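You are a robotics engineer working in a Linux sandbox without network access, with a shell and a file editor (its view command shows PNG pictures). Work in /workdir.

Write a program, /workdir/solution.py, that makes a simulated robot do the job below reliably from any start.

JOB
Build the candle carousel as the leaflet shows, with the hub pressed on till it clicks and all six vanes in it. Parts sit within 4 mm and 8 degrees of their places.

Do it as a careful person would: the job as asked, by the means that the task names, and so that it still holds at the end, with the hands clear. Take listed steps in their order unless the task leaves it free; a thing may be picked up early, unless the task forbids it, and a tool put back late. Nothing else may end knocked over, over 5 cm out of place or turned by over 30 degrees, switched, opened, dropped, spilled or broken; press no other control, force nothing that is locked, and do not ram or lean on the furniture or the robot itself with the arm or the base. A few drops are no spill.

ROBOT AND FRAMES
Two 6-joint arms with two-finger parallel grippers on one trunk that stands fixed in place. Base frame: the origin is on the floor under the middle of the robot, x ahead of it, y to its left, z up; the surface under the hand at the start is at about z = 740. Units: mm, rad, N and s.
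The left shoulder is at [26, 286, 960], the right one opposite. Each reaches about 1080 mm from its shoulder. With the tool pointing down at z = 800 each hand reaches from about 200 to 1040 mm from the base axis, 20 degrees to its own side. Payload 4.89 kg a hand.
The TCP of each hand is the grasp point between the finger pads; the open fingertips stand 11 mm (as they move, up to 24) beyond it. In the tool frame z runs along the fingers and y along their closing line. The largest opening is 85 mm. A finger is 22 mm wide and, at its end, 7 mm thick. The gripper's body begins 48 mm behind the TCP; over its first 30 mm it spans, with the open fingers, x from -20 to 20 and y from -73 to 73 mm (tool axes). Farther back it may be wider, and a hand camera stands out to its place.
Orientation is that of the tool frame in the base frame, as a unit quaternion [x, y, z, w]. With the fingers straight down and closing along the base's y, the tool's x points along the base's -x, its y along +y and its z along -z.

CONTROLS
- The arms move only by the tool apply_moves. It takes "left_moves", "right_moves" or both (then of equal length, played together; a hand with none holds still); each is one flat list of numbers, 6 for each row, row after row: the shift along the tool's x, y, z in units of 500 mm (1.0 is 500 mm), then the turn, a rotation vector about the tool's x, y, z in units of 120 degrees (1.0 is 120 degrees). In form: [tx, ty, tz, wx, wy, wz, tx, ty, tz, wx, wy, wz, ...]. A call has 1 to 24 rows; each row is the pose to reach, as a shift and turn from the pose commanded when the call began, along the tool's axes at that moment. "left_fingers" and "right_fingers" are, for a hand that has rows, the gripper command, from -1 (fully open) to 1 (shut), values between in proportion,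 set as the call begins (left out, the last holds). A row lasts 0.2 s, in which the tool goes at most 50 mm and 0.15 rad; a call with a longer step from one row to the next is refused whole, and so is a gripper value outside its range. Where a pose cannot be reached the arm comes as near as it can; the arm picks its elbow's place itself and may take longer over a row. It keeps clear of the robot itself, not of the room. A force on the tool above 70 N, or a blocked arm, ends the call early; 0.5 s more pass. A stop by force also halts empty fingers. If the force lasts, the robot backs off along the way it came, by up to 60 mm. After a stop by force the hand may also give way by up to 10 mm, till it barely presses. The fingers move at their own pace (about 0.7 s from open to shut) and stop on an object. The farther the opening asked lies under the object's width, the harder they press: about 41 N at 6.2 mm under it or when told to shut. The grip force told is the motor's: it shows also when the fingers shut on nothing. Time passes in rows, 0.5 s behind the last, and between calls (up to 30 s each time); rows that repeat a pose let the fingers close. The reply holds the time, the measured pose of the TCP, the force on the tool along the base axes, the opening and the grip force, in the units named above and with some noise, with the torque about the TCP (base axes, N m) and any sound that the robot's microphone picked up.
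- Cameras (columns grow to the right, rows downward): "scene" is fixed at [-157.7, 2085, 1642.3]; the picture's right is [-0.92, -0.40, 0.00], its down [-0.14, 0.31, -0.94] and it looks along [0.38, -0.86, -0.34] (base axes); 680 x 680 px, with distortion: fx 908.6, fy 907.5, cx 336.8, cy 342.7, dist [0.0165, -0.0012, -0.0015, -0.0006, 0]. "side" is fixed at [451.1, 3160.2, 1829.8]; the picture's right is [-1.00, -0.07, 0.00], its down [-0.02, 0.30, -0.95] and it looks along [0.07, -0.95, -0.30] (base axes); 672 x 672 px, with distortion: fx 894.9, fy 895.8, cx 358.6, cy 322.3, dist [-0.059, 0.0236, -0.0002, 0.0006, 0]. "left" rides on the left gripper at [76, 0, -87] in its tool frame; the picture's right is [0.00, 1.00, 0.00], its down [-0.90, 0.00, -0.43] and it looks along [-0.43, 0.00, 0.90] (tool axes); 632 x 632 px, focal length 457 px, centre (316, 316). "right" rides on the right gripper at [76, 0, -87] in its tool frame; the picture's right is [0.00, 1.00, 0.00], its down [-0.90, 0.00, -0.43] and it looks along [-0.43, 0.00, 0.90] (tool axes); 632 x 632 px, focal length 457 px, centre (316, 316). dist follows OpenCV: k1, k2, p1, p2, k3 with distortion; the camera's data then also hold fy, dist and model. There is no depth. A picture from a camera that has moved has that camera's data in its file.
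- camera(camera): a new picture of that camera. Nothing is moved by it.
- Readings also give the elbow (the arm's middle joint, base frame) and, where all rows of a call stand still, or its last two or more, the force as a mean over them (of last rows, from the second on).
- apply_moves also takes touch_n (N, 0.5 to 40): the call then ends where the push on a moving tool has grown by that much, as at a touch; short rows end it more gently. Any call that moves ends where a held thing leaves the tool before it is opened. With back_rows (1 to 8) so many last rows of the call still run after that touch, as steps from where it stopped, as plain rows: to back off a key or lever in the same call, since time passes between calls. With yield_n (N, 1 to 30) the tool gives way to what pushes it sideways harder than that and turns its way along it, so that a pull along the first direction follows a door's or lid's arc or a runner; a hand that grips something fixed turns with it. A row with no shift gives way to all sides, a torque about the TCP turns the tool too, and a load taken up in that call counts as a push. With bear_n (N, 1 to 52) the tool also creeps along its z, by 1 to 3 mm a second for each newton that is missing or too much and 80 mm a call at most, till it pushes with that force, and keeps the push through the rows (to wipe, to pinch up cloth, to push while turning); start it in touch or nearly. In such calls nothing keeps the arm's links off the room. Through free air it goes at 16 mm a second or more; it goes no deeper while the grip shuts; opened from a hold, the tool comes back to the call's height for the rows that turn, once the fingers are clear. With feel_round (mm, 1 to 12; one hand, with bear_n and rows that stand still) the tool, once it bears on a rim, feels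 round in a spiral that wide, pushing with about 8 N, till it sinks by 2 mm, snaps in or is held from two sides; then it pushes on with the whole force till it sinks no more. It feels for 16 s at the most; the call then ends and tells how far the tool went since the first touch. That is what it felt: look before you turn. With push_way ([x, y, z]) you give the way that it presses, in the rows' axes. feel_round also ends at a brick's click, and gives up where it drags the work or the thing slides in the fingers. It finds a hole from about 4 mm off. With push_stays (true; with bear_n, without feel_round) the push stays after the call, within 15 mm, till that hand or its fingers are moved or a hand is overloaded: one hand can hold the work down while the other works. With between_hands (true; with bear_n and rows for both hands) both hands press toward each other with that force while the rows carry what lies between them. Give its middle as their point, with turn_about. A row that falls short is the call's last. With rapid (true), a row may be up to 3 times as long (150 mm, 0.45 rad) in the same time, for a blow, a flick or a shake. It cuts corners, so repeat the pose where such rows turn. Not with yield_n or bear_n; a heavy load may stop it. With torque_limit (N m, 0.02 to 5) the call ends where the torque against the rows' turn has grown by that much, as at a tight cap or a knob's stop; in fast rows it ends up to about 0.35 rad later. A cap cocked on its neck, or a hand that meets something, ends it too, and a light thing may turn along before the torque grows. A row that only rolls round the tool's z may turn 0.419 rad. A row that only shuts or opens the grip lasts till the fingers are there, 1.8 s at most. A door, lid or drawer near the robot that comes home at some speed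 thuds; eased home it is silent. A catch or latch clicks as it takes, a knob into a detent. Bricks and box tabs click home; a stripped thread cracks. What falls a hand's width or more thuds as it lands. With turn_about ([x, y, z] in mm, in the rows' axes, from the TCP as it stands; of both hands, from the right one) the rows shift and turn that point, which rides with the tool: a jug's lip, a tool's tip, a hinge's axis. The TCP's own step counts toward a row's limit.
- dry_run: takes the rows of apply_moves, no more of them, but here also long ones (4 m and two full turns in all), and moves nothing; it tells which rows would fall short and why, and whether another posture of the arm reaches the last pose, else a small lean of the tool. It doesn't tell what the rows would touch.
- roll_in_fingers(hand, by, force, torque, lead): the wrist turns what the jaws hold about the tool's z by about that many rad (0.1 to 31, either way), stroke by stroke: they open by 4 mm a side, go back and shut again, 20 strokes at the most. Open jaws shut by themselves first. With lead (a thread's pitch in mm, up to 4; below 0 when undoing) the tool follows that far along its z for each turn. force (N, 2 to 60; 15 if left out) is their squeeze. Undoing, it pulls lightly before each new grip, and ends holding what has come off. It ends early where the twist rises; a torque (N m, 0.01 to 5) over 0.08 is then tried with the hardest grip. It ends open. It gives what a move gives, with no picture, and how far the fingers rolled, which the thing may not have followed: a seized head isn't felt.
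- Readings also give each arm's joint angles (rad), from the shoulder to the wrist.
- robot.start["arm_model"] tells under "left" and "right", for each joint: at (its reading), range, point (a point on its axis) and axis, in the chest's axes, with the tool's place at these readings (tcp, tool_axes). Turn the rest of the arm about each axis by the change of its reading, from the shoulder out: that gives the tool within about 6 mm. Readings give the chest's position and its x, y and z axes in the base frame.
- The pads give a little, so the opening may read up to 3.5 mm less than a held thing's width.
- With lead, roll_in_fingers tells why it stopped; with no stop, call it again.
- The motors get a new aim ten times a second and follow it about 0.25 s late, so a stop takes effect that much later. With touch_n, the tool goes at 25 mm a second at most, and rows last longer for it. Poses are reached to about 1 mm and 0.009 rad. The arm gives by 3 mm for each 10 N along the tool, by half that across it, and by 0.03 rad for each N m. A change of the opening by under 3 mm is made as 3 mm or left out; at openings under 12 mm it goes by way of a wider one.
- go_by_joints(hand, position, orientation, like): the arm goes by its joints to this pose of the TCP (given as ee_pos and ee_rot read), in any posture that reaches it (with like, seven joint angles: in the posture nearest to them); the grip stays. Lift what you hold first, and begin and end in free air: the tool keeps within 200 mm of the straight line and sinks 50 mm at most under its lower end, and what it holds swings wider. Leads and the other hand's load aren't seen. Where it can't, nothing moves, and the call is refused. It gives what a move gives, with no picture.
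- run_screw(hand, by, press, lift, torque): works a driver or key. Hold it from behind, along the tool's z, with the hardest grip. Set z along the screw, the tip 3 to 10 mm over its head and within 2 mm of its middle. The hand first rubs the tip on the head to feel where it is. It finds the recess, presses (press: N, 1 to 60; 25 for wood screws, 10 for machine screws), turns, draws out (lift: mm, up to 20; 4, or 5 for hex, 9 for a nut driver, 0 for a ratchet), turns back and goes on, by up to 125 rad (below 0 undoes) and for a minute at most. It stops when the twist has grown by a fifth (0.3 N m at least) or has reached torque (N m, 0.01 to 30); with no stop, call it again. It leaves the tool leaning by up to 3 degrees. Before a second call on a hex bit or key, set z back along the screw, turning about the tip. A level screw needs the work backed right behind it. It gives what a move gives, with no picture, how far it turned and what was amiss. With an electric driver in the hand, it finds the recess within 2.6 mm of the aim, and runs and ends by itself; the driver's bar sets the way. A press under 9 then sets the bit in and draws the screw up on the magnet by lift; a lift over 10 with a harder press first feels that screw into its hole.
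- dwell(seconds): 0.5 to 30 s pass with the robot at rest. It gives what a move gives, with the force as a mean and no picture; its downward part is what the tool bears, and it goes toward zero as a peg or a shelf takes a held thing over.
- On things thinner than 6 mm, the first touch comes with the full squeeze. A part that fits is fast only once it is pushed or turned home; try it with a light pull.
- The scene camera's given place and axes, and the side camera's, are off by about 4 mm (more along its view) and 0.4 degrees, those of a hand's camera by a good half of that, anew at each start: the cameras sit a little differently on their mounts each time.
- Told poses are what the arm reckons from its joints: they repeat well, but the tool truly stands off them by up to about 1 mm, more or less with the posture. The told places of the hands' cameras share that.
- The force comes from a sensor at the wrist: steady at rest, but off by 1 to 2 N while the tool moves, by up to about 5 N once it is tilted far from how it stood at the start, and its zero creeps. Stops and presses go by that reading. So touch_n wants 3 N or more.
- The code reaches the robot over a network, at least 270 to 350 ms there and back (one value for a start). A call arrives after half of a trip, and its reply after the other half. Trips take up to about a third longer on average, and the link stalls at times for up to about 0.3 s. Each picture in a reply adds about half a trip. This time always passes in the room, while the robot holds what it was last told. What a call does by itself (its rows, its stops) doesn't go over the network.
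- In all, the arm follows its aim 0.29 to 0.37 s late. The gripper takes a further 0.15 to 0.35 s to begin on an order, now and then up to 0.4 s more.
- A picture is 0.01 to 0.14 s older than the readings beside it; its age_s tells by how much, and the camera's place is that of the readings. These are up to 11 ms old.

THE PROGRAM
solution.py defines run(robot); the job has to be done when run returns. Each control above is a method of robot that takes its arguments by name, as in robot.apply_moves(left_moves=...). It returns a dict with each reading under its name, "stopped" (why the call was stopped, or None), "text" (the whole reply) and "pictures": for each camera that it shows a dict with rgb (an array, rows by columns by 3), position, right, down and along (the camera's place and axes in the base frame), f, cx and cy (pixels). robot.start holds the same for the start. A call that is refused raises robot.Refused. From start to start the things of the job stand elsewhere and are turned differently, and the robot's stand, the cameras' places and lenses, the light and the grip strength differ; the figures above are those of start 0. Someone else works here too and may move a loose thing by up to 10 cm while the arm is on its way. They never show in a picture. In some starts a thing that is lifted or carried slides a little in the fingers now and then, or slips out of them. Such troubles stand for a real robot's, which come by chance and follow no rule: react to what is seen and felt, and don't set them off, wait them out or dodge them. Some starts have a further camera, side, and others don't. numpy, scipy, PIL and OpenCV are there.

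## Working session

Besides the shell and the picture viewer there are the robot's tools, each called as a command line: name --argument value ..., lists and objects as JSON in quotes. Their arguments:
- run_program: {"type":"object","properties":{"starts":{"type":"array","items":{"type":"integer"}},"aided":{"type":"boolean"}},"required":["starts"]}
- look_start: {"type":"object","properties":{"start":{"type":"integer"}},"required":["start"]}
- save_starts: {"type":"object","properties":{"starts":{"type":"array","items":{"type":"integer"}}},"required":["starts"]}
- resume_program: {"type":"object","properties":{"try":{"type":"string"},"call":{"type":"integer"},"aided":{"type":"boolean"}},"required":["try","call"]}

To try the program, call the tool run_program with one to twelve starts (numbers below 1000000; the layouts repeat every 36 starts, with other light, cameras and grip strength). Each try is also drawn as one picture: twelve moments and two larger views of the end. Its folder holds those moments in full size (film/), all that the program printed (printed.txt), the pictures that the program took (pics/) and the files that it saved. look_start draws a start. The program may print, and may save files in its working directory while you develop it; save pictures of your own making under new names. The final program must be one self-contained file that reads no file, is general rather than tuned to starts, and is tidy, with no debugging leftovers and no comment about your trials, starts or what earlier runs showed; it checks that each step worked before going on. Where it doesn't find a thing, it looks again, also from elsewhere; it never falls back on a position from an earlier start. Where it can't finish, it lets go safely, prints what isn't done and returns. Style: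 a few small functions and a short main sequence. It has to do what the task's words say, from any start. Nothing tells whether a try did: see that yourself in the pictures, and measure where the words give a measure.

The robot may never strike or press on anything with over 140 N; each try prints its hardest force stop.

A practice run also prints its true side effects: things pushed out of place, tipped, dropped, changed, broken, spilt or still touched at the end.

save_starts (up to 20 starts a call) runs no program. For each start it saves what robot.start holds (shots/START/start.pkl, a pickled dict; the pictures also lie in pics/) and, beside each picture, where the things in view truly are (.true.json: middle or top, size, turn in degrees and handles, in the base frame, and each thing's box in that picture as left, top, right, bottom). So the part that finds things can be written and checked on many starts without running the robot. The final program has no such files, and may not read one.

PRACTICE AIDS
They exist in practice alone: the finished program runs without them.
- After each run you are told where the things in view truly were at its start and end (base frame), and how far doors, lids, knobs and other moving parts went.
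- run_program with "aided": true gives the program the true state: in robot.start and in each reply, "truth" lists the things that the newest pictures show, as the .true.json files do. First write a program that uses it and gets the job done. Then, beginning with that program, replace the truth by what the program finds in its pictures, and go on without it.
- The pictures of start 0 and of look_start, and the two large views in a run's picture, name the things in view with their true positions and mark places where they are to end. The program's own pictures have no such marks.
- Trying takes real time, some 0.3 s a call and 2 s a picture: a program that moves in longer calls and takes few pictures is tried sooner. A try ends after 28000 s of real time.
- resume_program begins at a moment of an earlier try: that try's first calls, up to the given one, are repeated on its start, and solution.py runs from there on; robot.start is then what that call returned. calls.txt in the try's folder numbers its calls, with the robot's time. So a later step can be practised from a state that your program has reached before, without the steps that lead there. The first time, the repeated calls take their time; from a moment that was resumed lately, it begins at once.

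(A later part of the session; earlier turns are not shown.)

```bash
cd /workdir && cat src/c_vision.py src/d_search.py
```

```text
# ---------------------------------------------------------------- seeing

class Thing:
    """Something on the table as last seen. It rides along with its holder: another thing, or a hand."""

    def __init__(self, kind, at, shape=None):
        self.kind, self.shape, self.holder, self.local, self.done = kind, shape or SHAPES[kind], None, at, False

    @property
    def at(self):
        return self.holder.at @ self.local if self.holder else self.local

    @at.setter
    def at(self, at):
        self.local = inv(self.holder.at) @ at if self.holder else at

    @property
    def centre(self):
        return apply(self.at, self.shape.centre)

    @property
    def points(self):
        return apply(self.at, self.shape.points)

    def distance(self, points):
        return self.shape.distance(apply(inv(self.at), points))

    def pass_to(self, holder):
        at, self.holder = self.at, holder
        self.at = at


class View:
    """A picture of a hand's camera."""

    def __init__(self, picture, hand):
        self.hand, self.rgb, self.gap = hand, picture["rgb"], round(hand.gap)
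        self.told = pose(picture["position"], np.c_[picture["right"], picture["down"], picture["along"]])
        self.focal, self.middle = picture["f"], np.array([picture["cx"], picture["cy"]]) - 0.5
        mix = np.float32([[0.33, 0.33, 0.33], [0.9, -0.9, 0], [0.3, 0.3, -0.6]])
        self.channels = cv2.GaussianBlur(cv2.transform(self.rgb.astype(np.float32), mix), (0, 0), 0.7)
        self.labels = label_colours(self.rgb)
        self.labels[self.silhouette(Thing("fingers", self.told @ inv(MOUNT), gripper(self.gap)))] = UNKNOWN

    @property
    def camera(self):
        return self.told @ self.hand.mount_error

    @property
    def matrix(self):
        lens = np.array([[self.focal, 0, self.middle[0]], [0, self.focal, self.middle[1]], [0, 0, 1]])
        return lens @ inv(self.camera)[:3]

    def project(self, points):
        matrix = self.matrix
        scaled = points @ matrix[:, :3].T + matrix[:, 3]
        return scaled[..., :2] / np.maximum(scaled[..., 2:], 1)

    def silhouette(self, thing):
        mask = np.zeros(self.rgb.shape[:2], np.uint8)
        for solid in thing.shape.solids:
            corners = apply(thing.at, solid.corners)
            if apply(inv(self.camera), corners)[:, 2].min() > 1:
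                cv2.fillConvexPoly(mask, cv2.convexHull(self.project(corners).round().astype(np.int32)), 1)
        return cv2.dilate(mask, np.ones((5, 5))) > 0

    def label_at(self, points):
        pixels = self.project(points).round().astype(int)
        inside = ((pixels > 3) & (pixels < np.array(self.labels.shape[::-1]) - 4)).all(1)
        return np.where(inside, self.labels[pixels[:, 1] * inside, pixels[:, 0] * inside], UNKNOWN)

    def sees(self, points, things, itself=None):
        """Which of the points are in the picture and hidden neither by the fingers nor by the things."""
        seen, eye = self.label_at(points) != UNKNOWN, self.camera[:3, 3]
        for thing in things:
            i, back = np.flatnonzero(seen), inv(thing.at)
            seen[i] = ~hidden(thing.shape, apply(back, eye), apply(back, points[i]), thing is itself)
        return seen


def label_colours(rgb):
    """The number of the nearest colour for each pixel, after balancing the picture on the green of the table."""
    red, green, blue = np.log(cv2.pyrDown(rgb).reshape(-1, 3).T + np.float32(4))
    tones = np.c_[red - green, blue - green, (red + green + blue) / 3]
    table = tones[(abs(red + blue - 2 * green + 0.38) < 0.15) & (abs(red - blue - 0.05) < 0.25) & (green > 4)]
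    tones -= np.median(np.vstack([table[::10], np.tile([-0.14, -0.22, 4.75], (50, 1))]), axis=0)
    weights = np.float32([1, 1, 0.13])
    shades = np.vstack(list(SHADES.values()), dtype=np.float32) * weights
    nearest = np.argmax((tones * weights) @ shades.T - (shades ** 2).sum(1) / 2, axis=1)
    labels = np.repeat(np.arange(UNKNOWN, dtype=np.uint8), [len(each) for each in SHADES.values()])[nearest]
    return cv2.resize(labels.reshape((len(rgb) + 1) // 2, -1), rgb.shape[1::-1], interpolation=cv2.INTER_NEAREST)


def passes(rays, centre, radius):
    """Which rays from the origin come within the radius of the centre."""
    t = np.clip(rays @ centre / (rays * rays).sum(1), 0, 1)
    return norm(rays * t[:, None] - centre, axis=1) < radius


def hidden(shape, eye, points, own):
    """Which points the shape hides from the eye; its own points count as hidden only from well inside it."""
    rays, result = points - eye, np.zeros(len(points), bool)
    if not passes(rays, shape.centre - eye, shape.radius + 1).any():
        return result
    for planes, _, centre, radius in shape.solids:
        i = np.flatnonzero(passes(rays, centre - eye, radius + 1) & ~result)
        height = planes[:, :3] @ eye + planes[:, 3] + (0.2 if own else -0.3)
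        rate = rays[i] @ planes[:, :3].T + 1e-9
        t = -height / rate
        result[i] = np.where(rate < 0, t, 0).max(1) < np.minimum(np.where(rate > 0, t, 1).min(1), 0.995)
    return result


def outline(thing, view, others, most=260):
    """Points and directions, in the thing's frame, of its visible creases and silhouette."""
    edges = thing.shape.edges
    toward = unit(apply(inv(thing.at), view.camera[:3, 3]) - edges[:, :3])
    first, second = (edges[:, 6:9] * toward).sum(1), (edges[:, 9:] * toward).sum(1)
    crease = (edges[:, 6:9] * edges[:, 9:]).sum(1) < 0.5
    edges = edges[(first * second < 0) | (crease & (first > 0))][:3 * most]
    edges = edges[view.sees(apply(thing.at, edges[:, :3]), others + [thing], thing)][:most]
    return edges[:, :3], edges[:, 3:6]


def edge_peaks(view, pixels, normals, reach, count=4):
    """Offsets and strengths of the clearest edges that cross each normal within reach."""
    steps = np.arange(-reach - 1.5, reach + 1.6, 0.5)
    along = normals[:, ::-1] * [1, -1]
    profile = 0
    for side in (-1.5, 0, 1.5):
        grid = ((pixels + side * along)[:, None] + normals[:, None] * steps[:, None]).astype(np.float32)
        profile = profile + cv2.remap(view.channels, grid, None, cv2.INTER_CUBIC, borderMode=cv2.BORDER_REPLICATE) / 3
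    slope = norm(profile[:, 4:] - profile[:, :-4], axis=2)
    before, peak, after = slope[:, :-2], slope[:, 1:-1], slope[:, 2:]
    offsets = steps[3:-3] + 0.25 * (before - after) / np.minimum(before - 2 * peak + after, -1e-6)
    contrast = peak / (profile[:, 3:-3, 0] + 30)
    strong = np.clip(3 * peak / (cv2.dilate(peak, np.ones((1, 15))) + 1e-6) - 1, 0, 1)
    strength = np.where((peak > before) & (peak >= after), strong * contrast ** 2 / (contrast ** 2 + 0.07 ** 2), 0)
    best = np.argsort(-strength, axis=1)[:, :count]
    return np.clip(np.take_along_axis(offsets, best, 1), -reach, reach), np.take_along_axis(strength, best, 1)


def measure(thing, view, edges, frame, reach):
    """Edge peaks beside the outline, and how it moves with a twist of the thing in the frame or of the camera."""
    points = apply(thing.at, edges[0])
    pixels, camera = view.project(points), view.camera
    along = unit(view.project(points + 0.1 * edges[1] @ thing.at[:3, :3].T) - pixels)
    normals = along[:, ::-1] * [1, -1]
    local = apply(inv(camera), points)
    pull = np.c_[normals, -(normals * local[:, :2]).sum(1) / local[:, 2]] * view.focal / local[:, 2:]
    inside = pull @ camera[:3, :3].T @ frame[:3, :3]
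    by_thing = np.c_[inside, np.cross(apply(inv(frame), points), inside)]
    return (*edge_peaks(view, pixels, normals, reach), by_thing, -np.c_[pull, np.cross(local, pull)])


def solve(offsets, strengths, jacobian, spread, done, reach, noise=1.5):
    """The step that best lays an outline on the edge peaks; `done` was already stepped away from the prior."""
    def kernel(steps, width):
        return strengths * np.exp(-0.5 * ((offsets - (steps @ jacobian.T)[..., None]) / width) ** 2)

    information = jacobian.T @ jacobian / len(jacobian) / (reach / 2.5) ** 2 + np.diag(spread ** -2.0)
    steps = random.multivariate_normal(np.zeros(len(spread)), inv(information), 300 if reach > 5 else 1)
    steps[0] = 0
    steps = steps[np.argsort(-kernel(steps, max(reach / 6, 1)).max(2).sum(1))[:5]]
    for width in np.geomspace(max(reach / 4, 1.2), 0.7, 8):
        weights = kernel(steps, width)
        weights /= weights.sum(2, keepdims=True) + 0.15
        scale = (noise * width / 0.7) ** -2
        steps = np.array([np.linalg.solve(scale * (jacobian.T * w.sum(1)) @ jacobian + np.diag(spread ** -2.0),
                                          scale * jacobian.T @ (w * offsets).sum(1) - done / spread ** 2)
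                          for w in weights])
    merits = kernel(steps, 0.9).max(2).sum(1) - 2 * (((steps + done) / spread) ** 2).sum(1)
    best = np.argmax(merits)
    return steps[best], kernel(steps[best], 0.9).max(1)


def fit(thing, views, others, spread, frame=None, reach=12):
    """Moves the thing onto its edges, within the spread (mm and degrees, in the frame). Returns the share matched."""
    spread, done, matched = np.r_[spread[:3], np.radians(spread[3:])], np.zeros(6), np.zeros(1)
    frame = pose(thing.centre) if frame is None else frame
    for reach in (reach, 4, 3):
        outlines = [(view, outline(thing, view, others)) for view in views]
        data = [measure(thing, view, edges, frame, reach) for view, edges in outlines if len(edges[0]) > 8]
        if not data:
            return 0.0
        offsets, strengths, jacobian, _ = map(np.vstack, zip(*data))
        step, matched = solve(offsets, strengths, jacobian, spread, done, reach)
        thing.at, done = frame @ twist(step) @ inv(frame) @ thing.at, done + step
    return matched.mean()


def colour_share(thing, views, others, unseen=np.zeros(2)):
    """The share of the thing's visible skin that has its colours in the pictures; `unseen` counts in with it."""
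    skin = thing.shape.skin[:240]
    points, normals, hits = apply(thing.at, skin[:, :3]), skin[:, 3:6] @ thing.at[:3, :3].T, [unseen]
    for view in views:
        i = np.flatnonzero((unit(view.camera[:3, 3] - points) * normals).sum(1) > 0.4)
        i = i[view.sees(points[i], others + [thing], thing)]
        hits.append(view.label_at(points[i]) == skin[i, 6])
    return np.concatenate(hits).mean()


def calibrate(hands, things, views):
    """Finds how each camera sits on its hand, together with the places of flat things that several views show."""
    spread = np.r_[np.tile([2.5, 2.5, 2.5, 0.005, 0.005, 0.005], len(hands)), np.tile([5, 5, 0.1], len(things))]
    done = np.zeros(len(spread))
    for reach in (14, 10, 6, 4, 3):
        data = []
        for (k, thing), view in itertools.product(enumerate(things), views):
            edges = outline(thing, view, [other for other in things if other is not thing], 120)
            if len(edges[0]) > 8:
                offsets, strengths, by_thing, by_camera = measure(thing, view, edges, pose(thing.centre), reach)
                jacobian = np.zeros((len(offsets), len(spread)))
                jacobian[:, 6 * hands.index(view.hand) + np.arange(6)] = by_camera
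                jacobian[:, 6 * len(hands) + 3 * k + np.arange(3)] = by_thing[:, [0, 1, 5]]
                data.append((offsets, strengths, jacobian))
        step, matched = solve(*map(np.vstack, zip(*data)), spread, done, reach)
        for hand, change in zip(hands, step[:6 * len(hands)].reshape(-1, 6)):
            hand.mount_error = hand.mount_error @ twist(change)
        for thing, (x, y, yaw) in zip(things, step[6 * len(hands):].reshape(-1, 3)):
            thing.at = pose(thing.centre) @ twist([x, y, 0, 0, 0, yaw]) @ pose(-thing.centre) @ thing.at
        done += step
    return matched.mean()


# ---------------------------------------------------------------- searching

CELL, STENCIL_TOP = 4.0, 100
WHOLE_TABLE, FAR_SIDE = ((340, -700), (1130, 720)), ((850, -400), (1150, 400))
# How many there are, the least match that counts as seen, the turn after which one looks the same, the roll and
# pitch in which it can rest if it is not upright, and the heights over the table at which it can rest.
Kind = collections.namedtuple("Kind", "count least period rests floors", defaults=[(), (0,)])
LYING = [(0, 90)]
KINDS = {
    "leaflet": Kind(1, 0.1, 360), "base": Kind(1, 0.18, 90), "rack": Kind(1, 0.18, 180), "tray": Kind(1, 0.18, 180),
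    "yoke": Kind(1, 0.22, 90), "turntable": Kind(1, 0.4, 120, [(0, 25), (0, 110)], (0, 8)),
    "block": Kind(1, 0.4, 90), "hub": Kind(1, 0.4, 60), "candle": Kind(4, 0.4, 1, LYING),
    "post": Kind(4, 0.28, 1, LYING), "snowman": Kind(1, 0.28, 1, LYING), "tree": Kind(2, 0.28, 1, LYING),
    "vane": Kind(6, 0.4, 360, [(-81, -5), (92, -6), (-44, 8), (0, 7), (124, 0), (163, 0)], (0, 11)),
}
LOOK_ALIKES = {"base": around(8, 0)[:2], "turntable": around(18, 0)[:6], "hub": around(18, 0)[:3],
               "vane": [np.eye(4), shift(z=12) @ turn("x", 180)]}
HIGH_FLOORS = (12, 25, 38, 51)
SLOTS = {"candle": ("rack", [shift(z=6) @ at for at in RACK_SLOTS]),
         "post": ("rack", [shift(z=8) @ at for at in RACK_SLOTS]),
         "vane": ("tray", [shift(z=22) @ at @ turn("x", -3) for at in TRAY_SLOTS])}
# What each part goes into, its seats there, and how far it sinks from the first possible touch.
SEATS = {
    "turntable": ("base", [shift(z=16)], 20),
    "snowman": ("turntable", [shift(z=28.5) @ at for at in POCKETS], 6),
    "tree": ("turntable", [shift(z=28.5) @ at for at in POCKETS], 6),
    "candle": ("base", [shift(z=29.7) @ at for at in CUPS], 14.3),
    "post": ("base", [shift(z=14) @ at for at in POST_HOLES], 14),
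    "yoke": ("base", [shift(z=143) @ turn("z", 45)], 45),
    "hub": ("turntable", [shift(z=158)], 16),
    "vane": ("hub", [shift(z=18) @ at for at in SOCKETS], 14),
}


def stances(kind):
    """The poses in which a thing of this kind can rest on the floor z = 0, its centre over the origin."""
    shape = SHAPES[kind]
    for roll, pitch in [(0, 0)] * (kind != "vane") + list(KINDS[kind].rests):
        at = turn("y", pitch) @ turn("x", roll)
        at = shift(*-apply(at, shape.centre)[:2], -apply(at, shape.corners)[:, 2].min()) @ at
        span = 40 if kind == "leaflet" else 360 if roll or pitch else KINDS[kind].period
        yield at, np.arange(-span / 2, span / 2, min(15, 450 / shape.radius))


def stencil(shape, at):
    """Points on a resting shape that vote for their colour, and points around it that vote against it."""
    points = np.c_[apply(at, shape.points), shape.colours][shape.skin[:, 3:6] @ at[2, :3] > -0.3]
    low = points[points[:, 2] < STENCIL_TOP]
    beside = mixed(np.vstack([low[:400] + [x, y, 0, 0] for x, y in circle(9, 12)]))
    on, off = low[:90], beside[cKDTree(points[:, :2]).query(beside[:, :2])[0] > 5][:60]
    votes = np.vstack([on, off])
    return votes[:, :3], votes[:, 3].astype(int), np.repeat([1 / len(on), -1 / len(off)], [len(on), len(off)])


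def unexplained(view, things):
    """The view's colours, unknown wherever they belong to one of the things."""
    labels = view.labels.copy()
    for thing in things:
        own = np.isin(np.arange(UNKNOWN + 1), thing.shape.colours) | (thing.kind == "leaflet")
        labels[view.silhouette(thing) & own[labels]] = UNKNOWN
    return labels


def colour_volume(views, things, corner, size, colours):
    """For each colour and each cell of a box, the share of the views that show this colour there."""
    volume, known = np.zeros((len(colours), *size), np.float32), np.full(size, 0.4, np.float32)
    for view in views:
        labels, matrix = unexplained(view, things), view.matrix @ pose(corner, CELL * np.eye(3))
        layers = np.dstack([cv2.warpPerspective(
            labels, np.c_[matrix[:, 1], matrix[:, 0], matrix[:, 3] + z * matrix[:, 2]], (size[1], size[0]),
            flags=cv2.INTER_NEAREST | cv2.WARP_INVERSE_MAP, borderValue=UNKNOWN) for z in range(size[2])])
        known += layers != UNKNOWN
        volume += layers == colours[:, None, None, None]
    return volume / known


def guesses(kind, views, things, area, floors):
    """Likely poses of a thing of this kind, with its centre in the area (two corners); the likeliest first."""
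    shape, found = SHAPES[kind], []
    rests = [(shift(z=floor) @ at, yaws) for at, yaws in stances(kind) for floor in floors]
    border, colours = int(shape.radius / CELL) + 5, np.unique(shape.colours)
    corner = np.r_[np.array(area[0]) - border * CELL, TABLE]
    height = min(max(apply(at, shape.corners)[:, 2].max() for at, _ in rests), STENCIL_TOP)
    size = np.r_[np.subtract(area[1], area[0]) / CELL + 2 * border, height / CELL + 2].astype(int)
    volume = colour_volume(views, things, corner, size, colours)
    for at, yaws in rests:
        points, own, weights = stencil(shape, at)
        own = np.searchsorted(colours, own)
        main = np.bincount(own).argmax()
        layer = cv2.blur(volume[main, :, :, int(np.median(points[own == main, 2]) / CELL)], (3, 3))
        near = cv2.dilate(layer, np.ones((3, 3)), iterations=1 + int(norm(points[own == main, :2].mean(0)) / CELL))
        cells = np.argwhere(near[border:-border, border:-border] > 0.3) + border
        steps = np.array([apply(turn("z", yaw), points) / CELL for yaw in yaws]).round().astype(int)
        offsets = ((own * size[0] + steps[..., 0]) * size[1] + steps[..., 1]) * size[2] + steps[..., 2]
        starts = cells @ [size[1] * size[2], size[2]]
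        scores = np.array([volume.ravel()[starts[:, None] + each] @ weights for each in offsets])
        for _ in range(3 * scores.any()):
            i, j = np.unravel_index(scores.argmax(), scores.shape)
            found.append((scores[i, j], pose(corner + np.r_[cells[j], 0] * CELL) @ turn("z", yaws[i]) @ at))
            scores[np.ix_(abs((yaws - yaws[i] + 180) % 360 - 180) < 50, norm(cells - cells[j], axis=1) < 8)] = 0
    return [at for score, at in sorted(found, key=lambda each: -each[0]) if score > 0.15]


def best_views(thing, views, count=5):
    points = apply(thing.at, thing.shape.points[:40])
    return sorted(views, key=lambda view: -(view.label_at(points) != UNKNOWN).mean()
                  / norm(view.camera[:3, 3] - thing.centre))[:count]


def put_on_table(thing):
    """Sets a thing that is about on the table exactly on it, and upright if it is nearly so."""
    at = thing.at
    if angle(at[:3, 2], UP) < 3:
        at = pose(thing.centre) @ turn("z", heading(at[:, 0])) @ pose(-thing.shape.centre)
    height = apply(at, thing.shape.corners)[:, 2].min() - TABLE
    if abs(height) < 2.5:
        thing.at = shift(z=-height) @ at


def settle(thing, views, others, spread, frame=None, reach=12):
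    """Fits the thing to the views, and tells whether edges and colours then agree well enough."""
    views = best_views(thing, views)
    if not thing.holder:
        put_on_table(thing)
    thing.match = fit(thing, views, others, spread, frame, reach) * colour_share(thing, views, others)
    return thing.match >= KINDS[thing.kind].least


def refit(thing, poses, views, others, spread, frame=None, enough=1.0):
    """Fits the thing from each of the poses in turn, till it matches well enough, and keeps the best fit."""
    fits = []
    for thing.at in poses:
        settle(thing, views, others, spread, frame, max(12, 2.4 * spread[0]))
        fits.append((thing.match, thing.at))
        if thing.match > enough:
            break
    thing.match, thing.at = max(fits, key=lambda each: each[0], default=(0, thing.at))
    return thing.match >= KINDS[thing.kind].least


def search(kind, views, things, area, floors):
    """The best fitting thing of this kind that isn't among the things yet, or None."""
    thing = Thing(kind, np.eye(4))
    slack, lean = max(5, thing.shape.radius / 14), 6 if KINDS[kind].rests else 0.2
    refit(thing, guesses(kind, views, things, area, floors)[:6], views, things, (slack, slack, lean, lean, lean, 8))
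    if thing.match and kind in LOOK_ALIKES:
        twins = [Thing(kind, thing.at @ at) for at in LOOK_ALIKES[kind]]
        sunk = [sum((other.distance(twin.points[:300]) < -2).sum() for other in things) for twin in twins]
        poses = [twin.at for twin, count in zip(twins, sunk) if count < min(sunk) + 4]
        refit(thing, poses, views, things, (3, 3, lean, lean, lean, 10))
    put_on_table(thing)
    return thing if thing.match >= KINDS[kind].least else None


def of_kind(things, *kinds):
    return [thing for thing in things if thing.kind in kinds]


def lacking(kind, things):
    return KINDS[kind].count - len(of_kind(things, kind))


def riders(holder, things):
    """The things in or on the holder, and those on them."""
    return [rider for thing in things if thing.holder is holder for rider in [thing] + riders(thing, things)]


def fill_slots(kind, name, slots, views, things):
    """Adds the parts of this kind that show in the free slots of the named holder."""
    for holder, slot in itertools.product(of_kind(things, name), slots):
        thing = Thing(kind, holder.at @ slot)
        poses = [thing.at @ at for at in LOOK_ALIKES[kind]] if kind in ("turntable", "hub") else [thing.at]
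        free = lacking(kind, things) and all(offset(thing.at, other.at) > 10 for other in things)
        if free and refit(thing, poses, views, things, (1, 1, 0.5, 1.5, 1.5, 2 * len(poses))):
            thing.pass_to(holder)
            things.append(thing)


def take_stock(kinds, views, things, area=WHOLE_TABLE):
    """Adds to the things what is still missing of these kinds and shows in the views."""
    for kind in kinds:
        for name, slots, *_ in (table[kind] for table in (SLOTS, SEATS) if kind in table):
            fill_slots(kind, name, slots, views, things)
        for floors in [KINDS[kind].floors] + [HIGH_FLOORS] * (kind in SEATS):
            while lacking(kind, things) and (thing := search(kind, views, things, area, floors)):
                things.append(thing)


def follow_spin(turntable, views, things):
    """Turns the turntable, which spins freely, to where the things on it show in the views."""
    skin = np.vstack([np.c_[apply(inv(turntable.at), thing.points[:100]), thing.shape.colours[:100]]
                      for thing in [turntable] + riders(turntable, things)])
    turntable.at = max((turntable.at @ turn("z", yaw) for yaw in range(0, 360, 2)),
                       key=lambda at: sum((view.label_at(apply(at, skin[:, :3])) == skin[:, 3]).sum() for view in views))


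def is_there(thing, views, things):
    """Whether a thing still shows where it was. A part that was put in counts as there while it is hidden."""
    others = [other for other in things if other is not thing]
    if thing.kind == "turntable" and thing.done and riders(thing, things):
        follow_spin(thing, views, things)
    if thing.done:
        return colour_share(thing, best_views(thing, views), others, np.ones(20)) > 0.35
    return thing.kind == "leaflet" or settle(thing, views, others, (3, 3, 0.7, 1, 1, 4))
```

```bash
cd /workdir && cat src/e_robot.py src/f_plan.py
```

```text
# ---------------------------------------------------------------- the arms

DOWN = turn("y", 180)
PAN_AXIS = np.array([60.0, -420, 960])
LOWEST, HIGHEST = np.array([[-100, -60, 14, -75, -65, -170, 35], [100, 105, 158, 75, 65, 170, 235]])


class Trouble(Exception):
    """A step went otherwise than planned."""


class Hand:
    """An arm with its gripper and camera. The left arm is the right one mirrored.

    A posture holds, in degrees: pan, shoulder, elbow, the tool's lean in and out of the arm's plane, and its roll.
    """

    def __init__(self, side):
        self.side, self.mirror = side, np.diag([1.0, -1 if side == "left" else 1, 1, 1])
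        self.mount_error, self.load, self.load_gap = np.eye(4), None, 0

    def read(self, reply):
        self.at = pose(reply[self.side + "_ee_pos"], Rotation.from_quat(reply[self.side + "_ee_rot"]).as_matrix())
        self.gap = reply[self.side + "_finger_gap"]

    @property
    def body(self):
        return [Thing("hand", self.at, shape) for shape in (gripper(round(self.gap)), HOUSING)]

    def downward(self, x, outward, z, yaw=0):
        """The pose with the fingers down, that far out on the hand's own side."""
        return self.mirror @ shift(x, -outward, z) @ turn("z", yaw) @ DOWN @ self.mirror

    def posture(self, at):
        at = self.mirror @ at @ self.mirror
        x, y, z = at[:3, 3] - 242 * at[:3, 2] - PAN_AXIS
        radius = np.sqrt(max(x * x + y * y - 134 ** 2, 1))
        pan = np.degrees(np.arctan2(y, x) - np.arctan2(134, radius))
        axes = (turn("z", -pan) @ at)[:3, :3]
        lean = np.arctan2(-axes[0, 2], -axes[2, 2])
        out, up = radius - 100 * np.cos(lean), z + 100 * np.sin(lean)
        elbow = np.arccos(min(max((out ** 2 + up ** 2 - 425 ** 2 - 392 ** 2) / (2 * 425 * 392), -1), 1))
        shoulder = np.arctan2(out, up) - np.arctan2(392 * np.sin(elbow), 425 + 392 * np.cos(elbow))
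        forward = np.array([np.cos(lean), 0, -np.sin(lean)]) @ axes
        aside, roll = np.arctan2(axes[1, 2], norm(axes[::2, 2])), np.arctan2(forward[1], -forward[0])
        return np.append(pan, np.degrees([shoulder, elbow, lean, aside, roll]))

    def chain(self, posture):
        """The poses of the elbow, the three wrist joints and the tool."""
        pan, shoulder, elbow, lean, aside, roll = posture
        links = [pose(PAN_AXIS) @ turn("z", pan) @ turn("y", shoulder) @ shift(z=425), turn("y", elbow) @ shift(z=392),
                 shift(y=134), turn("y", lean - shoulder - elbow) @ shift(100),
                 turn("x", aside) @ DOWN @ turn("z", roll) @ shift(z=242)]
        return self.mirror @ np.array(list(itertools.accumulate(links, np.matmul))) @ self.mirror

    def climb(self, at, height, aside=0):
        """Two lists of tool poses that lead up to the height: straight while the arm reaches, then aside and drawn in."""
        rises = np.linspace(max(height - at[2, 3], 0), 0, 16)
        top = next((shift(z=z) @ at for z in rises if slack(self.posture(shift(z=z) @ at)) > 0), at)
        if top[2, 3] > height - 1:
            return line(at, top), [top]
        steps = [self.posture(top), [aside, 0, 0, 0, 0, 0], [0, (top[2, 3] - height) / 13, 0, 0, 0, 0]]
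        return line(at, top), [top] + self.sweep(np.cumsum(steps, axis=0))

    def sweep(self, postures):
        """Tool poses a row apart while the joints go through the postures; it pauses at each of them."""
        poses = []
        for start, end in zip(postures, postures[1:]):
            rough = [self.chain(posture)[-1] for posture in np.linspace(start, end, 6)]
            count = int(5 * max(map(rows_between, rough, rough[1:])) + 0.99)
            poses += [self.chain(posture)[-1] for posture in np.linspace(start, end, count + 1)[1:]]
            poses += poses[-1:] * (count > 0)
        return poses or [self.chain(postures[-1])[-1]]


def slack(posture):
    """How many degrees the posture stays within the limits of the joints."""
    angles = np.append(posture, posture[1] + posture[2] - posture[3])
    return min((angles - LOWEST).min(), (HIGHEST - angles).min())


def rows_between(start, end, step=45):
    move = untwist(inv(start) @ end)
    return max(norm(move[:3]) / step, norm(move[3:]) / 0.135)


def line(start, end, step=45):
    """Tool poses a row apart on the straight way to the end."""
    count, move = int(rows_between(start, end, step)) + 1, untwist(inv(start) @ end)
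    return [start @ twist(move * (i + 1) / count) for i in range(count)]


class Bench:
    """The robot, and what it knows of the things on the table."""

    def __init__(self, robot):
        self.robot, self.hands, self.things, self.clicked = robot, [Hand(side) for side in SIDES], [], False
        self.read(robot.start)

    def read(self, reply):
        self.reply = reply
        self.clicked |= bool(re.search("heard:.*(snap|click)", reply.get("text", "")))
        for hand in self.hands:
            hand.read(reply)

    def other(self, hand):
        return self.hands[hand is self.hands[0]]

    def around(self, hand, *but):
        """What can be in the way of a hand or of its camera."""
        return [thing for thing in self.things if thing not in but] + self.other(hand).body

    def play(self, paths, gap=None, **options):
        """Runs the hands along their paths together. Returns why it was stopped, or None."""
        done, count, stopped = 0, max(map(len, paths.values())), None
        while done < count and not stopped:
            moves = np.array([[untwist(inv(hand.at) @ at) for at in (path + path[-1:] * count)[done:count][:24]]
                              for hand, path in paths.items()])
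            turns = norm(np.diff(moves[:, :, 3:], axis=1), axis=2).max(0)
            rows = 1 + np.argmax(np.append(turns, 1) > 0.147)
            for hand, move in zip(paths, moves / np.repeat([500, np.radians(120)], 3)):
                options[hand.side + "_moves"] = move[:rows].ravel().tolist()
                if gap is not None:
                    options[hand.side + "_fingers"] = float(np.clip(1 - 2 * gap / 85, -1, 1))
            self.read(self.robot.apply_moves(**options))
            done, stopped = done + rows, self.reply["stopped"]
            if stopped and "touch_n" not in options:
                self.read(self.robot.dwell(seconds=1))
            self.check_loads()
        return stopped

    def check_loads(self):
        for hand in self.hands:
            if hand.load and hand.gap < 0.4 * hand.load_gap:
                lost, hand.load = hand.load, None
                self.things.remove(lost)
                raise Trouble(f"the {lost.kind} slipped out of the fingers")

    def move(self, hand, goal, gap=None, step=45, **options):
        """Goes straight to the goal."""
        return self.play({hand: line(hand.at, goal, step)}, gap, **options)

    def look(self, hand):
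        view = View(self.robot.camera(camera=hand.side)["pictures"][hand.side], hand)
        hand.at = view.told @ inv(MOUNT)
        return view


# ---------------------------------------------------------------- planning

Grip = collections.namedtuple("Grip", "tool width cost")
Place = collections.namedtuple("Place", "holder local depth")
Reach = collections.namedtuple("Reach", "cost hand grip spin place")
Plan = collections.namedtuple("Plan", "pick put meeting")
BERTH, ROOMY, TIGHT, MOST_COST = 20.0, 10.0, 1.5, 40
SPARE_GAP, PICK_RISE, BACK_OFF, HUB_STEP = 14, 60, 55, 30


def grips(at, width, depths, pitches=(0, -15, 15, -22, 22, -30, 30, -45, 45, -60), yaws=(0,), cost=0.0):
    """Grips that close along the y axis of the pose and come from above it, the fingertips a depth beyond it."""
    return [Grip(at @ turn("z", yaw) @ turn("y", pitch) @ DOWN @ shift(z=depth - fingertip(width)), width,
                 cost + abs(pitch) / 10 + (depths[0] - depth) / 2 + 3 * ((pitch > 20) if yaw < 180 else (pitch < -20)))
            for pitch in pitches for yaw in yaws for depth in depths]


def peg_grips(roll):
    """Grips across the peg of a vane that is rolled over by about this angle."""
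    cos = np.cos(np.radians(roll))
    at = turn("x", -roll) @ shift(0, np.sign(roll) * (14.5 + 6 * abs(cos)), -12 * cos) @ turn("z", 90)
    return grips(at, 8, [4, 2.5, 1], [0], (0, 180))


GRIPS = {
    "base": grips(shift(80, 0, 38), 20, [6], [0, -15, 15], (0, 90, 180, 270)),
    "turntable": grips(shift(z=140), 12, [14]) + grips(shift(z=70), 12, [12], [-45, -60], cost=4),
    "snowman": grips(shift(z=50), 19, [9, 6]),
    "tree": grips(shift(z=33), 24, [7, 4]),
    "candle": grips(shift(z=48), 14, [14]) + grips(shift(z=45), 14, [-1], [-45, 45, -60], cost=8),
    "post": grips(shift(z=121), 18, [13]) + grips(shift(z=72), 16, [12, 0], [-45, -60], cost=4),
    "yoke": grips(shift(32, 0, 6), 24, [4.5, 2, -1], [0, -15, 15, -30, 30], (0, 180)),
    "hub": grips(shift(z=9), 58, [7, 4, 1], [0, -15, 15, -30, 30]),
    "vane": grips(shift(17.5, 0, 6), 12, [4.5, 2, -1], [0, -15, 15, -30, 30, -45, 45], (0, 180)),
}
# Grips on fallen parts that only serve to hand them over or to move them into the open.
SIDE_GRIPS = {kind: grips(shift(z=z), width, [5, 2], [-60, -75, 75, 90, 105, -105, 120], cost=-6)
              for kind, z, width in (("snowman", 27, 26), ("tree", 10, 22), ("candle", 35, 14), ("post", 72, 16))}
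SIDE_GRIPS["vane"] = sum(map(peg_grips, [*range(-126, -35, 15), *range(62, 138, 15)]), []) + [
    grip for roll in (-81, -90, 90)
    for grip in grips(shift(-7, 0, -1) @ turn("x", -roll), 27, [4, 2.5, 1], [0, -10, 10, -25, 25], (0, 180), 2)]
SPINS = {kind: around({"base": 4, "yoke": 4, "vane": 1}.get(kind, 24), 0) for kind in GRIPS}


def all_grips(kind):
    return GRIPS[kind] + SIDE_GRIPS.get(kind, [])


def seat(place):
    return place.holder.at @ place.local if place.holder else place.local


def free_places(kind, things):
    name, seats, depth = SEATS[kind]
    places = [Place(holder, at, depth) for holder in of_kind(things, name) for at in seats]
    return [place for place in places if not any(thing.done and offset(thing.at, seat(place)) < 10 for thing in things)]


def sits_in(part, place):
    error, period = inv(seat(place)) @ part.at, {"yoke": 90, "vane": 360}.get(part.kind, 1)
    yaw = (heading(error[:, 0]) + period / 2) % period - period / 2
    return norm(error[:3, 3]) < 3.5 and angle(error[:3, 2], UP) < 6 and abs(yaw) < 7


class Room:
    """What a hand must keep clear of: a floor, and points all over the things."""

    def __init__(self, things, floor=TABLE + 0.7):
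        self.points, self.floor = np.vstack([thing.points for thing in things]), floor

    def distance(self, shape, at, cap):
        corners = apply(at, shape.corners)
        near = self.points[self.points[:, 2] > corners[:, 2].min() - cap]
        near = near[((near > corners.min(0) - cap) & (near < corners.max(0) + cap)).all(1)]
        return shape.distance(apply(inv(at), near)).min(initial=cap) if corners[:, 2].min() > self.floor else 0

    def clearance(self, hand, at, gap, cap=ROOMY):
        """How near a hand at the pose, or its wrist, comes to anything, up to the cap."""
        wrist = hand.chain(hand.posture(at))[1:4, :3, 3]
        high = self.points[self.points[:, 2] > wrist[:, 2].min() - 65 - cap]
        return min(self.distance(gripper(round(gap)), at, cap), self.distance(HOUSING, at, cap + 3) - 3,
                   norm(high[:, None] - wrist, axis=2).min(initial=1e3) - 65)


def route(hand, goal, gap, things):
    """Tool poses to the goal: up as far as it takes to be clear of everything, across, and down."""
    room, routes = Room(things, TABLE + 40), []

    def margin(path):
        loads = [room.distance(crate(hand.load.shape), at @ hand.load.local, BERTH) for at in path if hand.load]
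        return min(loads + [room.clearance(hand, at, gap, BERTH) for at in path])

    def climb(at, height):
        return max((hand.climb(at, height, aside) for aside in (0, -5, 5)), key=lambda way: margin(way[1][1:] or [at]))

    for height in min(hand.at[2, 3], goal[2, 3]) + np.array([0, 40, 80, 120, 150, 180, 220, 270, 330]):
        (up, out), (down, back) = climb(hand.at, height), climb(goal, height)
        across = out + hand.sweep([hand.posture(out[-1]), hand.posture(back[-1])]) + back[::-1]
        routes.append((margin(across), up + across + down[-2::-1] + [goal]))
        if routes[-1][0] > BERTH - 1:
            break
    return max(routes, key=lambda each: each[0])[1]


def strain(hand, at, further):
    """What it costs the arm to stand at the pose and to go on to a further one; infinite if it can't."""
    first, second = hand.posture(at), hand.posture(further)
    if min(slack(first), slack(second)) < 4 or abs(first - second).max() > 60:
        return np.inf
    return max(0, 40 - min(first[2], second[2])) / 5 + abs(first[5]) / 60 + norm(first[3:5]) / 30


def best_reach(hand, grip, goals, room, rise, limit=MOST_COST):
    """The cheapest way, under the limit, to come down with this grip on one of the goals (pose, spin, place)."""
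    best, tools = None, [at @ spin @ grip.tool for at, spin, _ in goals]
    costs = [strain(hand, tool, shift(z=rise) @ tool) for tool in tools]
    for i in np.argsort(costs):
        cost, clearance = costs[i], ROOMY
        for z in np.r_[np.linspace(0, rise, 5), rise + np.arange(30, 160, 30)]:
            if cost < limit:
                clearance = min(clearance, room.clearance(hand, shift(z=z) @ tools[i], grip.width + SPARE_GAP))
                cost = costs[i] + (ROOMY - clearance) ** 2 / 8 if clearance > TIGHT else np.inf
        if cost < limit:
            best, limit = Reach(cost, hand, grip, *goals[i][1:]), cost
    return best


def hover_height(part, place):
    return 105 if part.kind == "hub" else place.depth + 25


def best_pick(hand, grip, part, room, limit=MOST_COST):
    return best_reach(hand, grip, [(part.at, spin, None) for spin in SPINS[part.kind]], room, PICK_RISE, limit)


def best_put(hand, grip, part, places, room, limit=MOST_COST):
    goals = [(seat(place), spin, place) for place in places for spin in SPINS[part.kind]]
    return best_reach(hand, grip, goals, room, hover_height(part, places[0]), limit)


def plan_direct(part, places, hands, things):
    """The cheapest way for one hand to bring the part to one of the places, or None."""
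    best, limit = None, MOST_COST
    room, others = Room(things), Room([thing for thing in things if thing is not part])
    for grip, hand in itertools.product(sorted(GRIPS[part.kind], key=lambda grip: grip.cost), hands):
        pick = grip.cost < limit and best_pick(hand, grip, part, room, limit - grip.cost)
        put = pick and best_put(hand, grip, part, places, others, limit - grip.cost - pick.cost)
        if put:
            best, limit = Plan(pick, put, None), grip.cost + pick.cost + put.cost
    return best


def meeting(pick, put, things):
    """A pose for a part at which it can go from the one grip to the other, or None."""
    giver = Room([Thing("hand", pick.grip.tool @ shift(z=z), shape)
                  for shape in (gripper(pick.grip.width + SPARE_GAP), gripper(pick.grip.width), HOUSING) for z in (0, -20)], -np.inf)
    if any(giver.distance(shape, put.grip.tool @ shift(z=z), 5) < 2.5
           for shape in (gripper(put.grip.width + SPARE_GAP), gripper(put.grip.width), HOUSING) for z in (0, -20)):
        return None
    left, right = (reach.grip.tool[:3, 2] for reach in sorted((pick, put), key=lambda reach: reach.hand.side))
    across, up = unit(right - left), -unit(right + left)
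    facing, (base,) = pose(axes=np.array([np.cross(across, up), across, up])), of_kind(things, "base")
    poses = [shift(x, y, 1040) @ turn("z", yaw) @ facing for x in (560, 660) for y in (-200, 0, 200) for yaw in (-20, 0, 20)]
    costs = [sum(strain(reach.hand, at @ reach.grip.tool, at @ reach.grip.tool @ shift(z=-BACK_OFF)) for reach in (pick, put))
             + 2 * (norm((at - base.at)[:2, 3]) < 200) for at in poses]
    return poses[np.argmin(costs)] if min(costs) < MOST_COST else None


def plan_hand_over(part, places, hands, things):
    """The cheapest way for one hand to pick a vane up and for the other to put it in, or None."""
    room, others, pairs = Room(things), Room([thing for thing in things if thing is not part]), []
    for giver, taker in (hands, hands[::-1]):
        picks = list(filter(None, (best_pick(giver, grip, part, room) for grip in all_grips("vane"))))
        puts = picks and filter(None, (best_put(taker, grip, part, places, others) for grip in GRIPS["vane"]))
        pairs += itertools.product(picks, puts)
    for pick, put in sorted(pairs, key=lambda pair: sum(reach.cost + reach.grip.cost for reach in pair))[:150]:
        at = meeting(pick, put, things)
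        if at is not None:
            return Plan(pick, put, at)
    return None


def plan_next(parts, hands, things):
    """One of the parts and a plan for it, or None. Fallen parts go first, and far places are filled first."""
    for part in sorted(parts, key=lambda thing: thing.at[2, 2] > 0.8):
        places = free_places(part.kind, things)
        if part.kind != "vane":
            places = sorted(places, key=lambda place: norm((seat(place)[:3, 3] - PAN_AXIS)[:2]))[-1:]
        plan = places and plan_direct(part, places, hands, things)
        if places and not plan and part.kind == "vane":
            plan = plan_hand_over(part, places, hands, things)
        if plan:
            return part, places, plan
    return None


@contextlib.contextmanager
def turned(hub, degrees):
    before, hub.at = hub.at, hub.at @ turn("z", degrees)
    yield
    hub.at = before


def plan_turn(vanes, hands, things):
    """A vane in the hub, a grip on it and a turn that brings a free socket nearer to where a vane can go in."""
    hub, = of_kind(things, "hub")
    for way, steps in ((way, steps) for steps in range(1, 7) for way in (HUB_STEP, -HUB_STEP)):
        with turned(hub, way * steps):
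            if not plan_next(vanes, hands, things):
                continue
        found, room, further = [], Room(things), hub.at @ turn("z", way) @ inv(hub.at)
        with turned(hub, way):
            later = Room(things)
        for vane, hand, grip in itertools.product(riders(hub, things), hands, GRIPS["vane"]):
            tool = vane.at @ grip.tool
            start = strain(hand, tool, further @ tool) < np.inf and best_pick(hand, grip, vane, room)
            end = start and best_pick(hand, grip, Thing("vane", further @ vane.at), later)
            if end:
                found.append((grip.cost + start.cost + end.cost, vane, start, way))
        if found:
            return min(found, key=lambda each: each[0])[1:]
    return None


def plan_lift(parts, hands, things):
    """One of the parts and the cheapest way to pick it up at all, or None."""
    room = Room(things)
    found = [(part, reach) for part in parts for hand in hands for grip in all_grips(part.kind)
             if (reach := best_pick(hand, grip, part, room))]
    return min(found, key=lambda each: each[1].cost + each[1].grip.cost, default=None)


def spare_places(kind, things):
    """Ways for a part to rest, a little over the table, where there is the most room."""
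    spots = np.array(list(itertools.product(range(560, 801, 20), range(-440, 441, 20))))
    space = cKDTree(np.vstack([thing.points for thing in things])[:, :2]).query(spots)[0]
    x, y = spots[np.argmax(np.minimum(space, 120) - norm(spots - (640, 0), axis=1) / 20)]
    return [Place(None, shift(x, y, TABLE + 10) @ yaw @ at, 5)
            for at, _ in list(stances(kind))[:2] for yaw in around(12, 0)]
```

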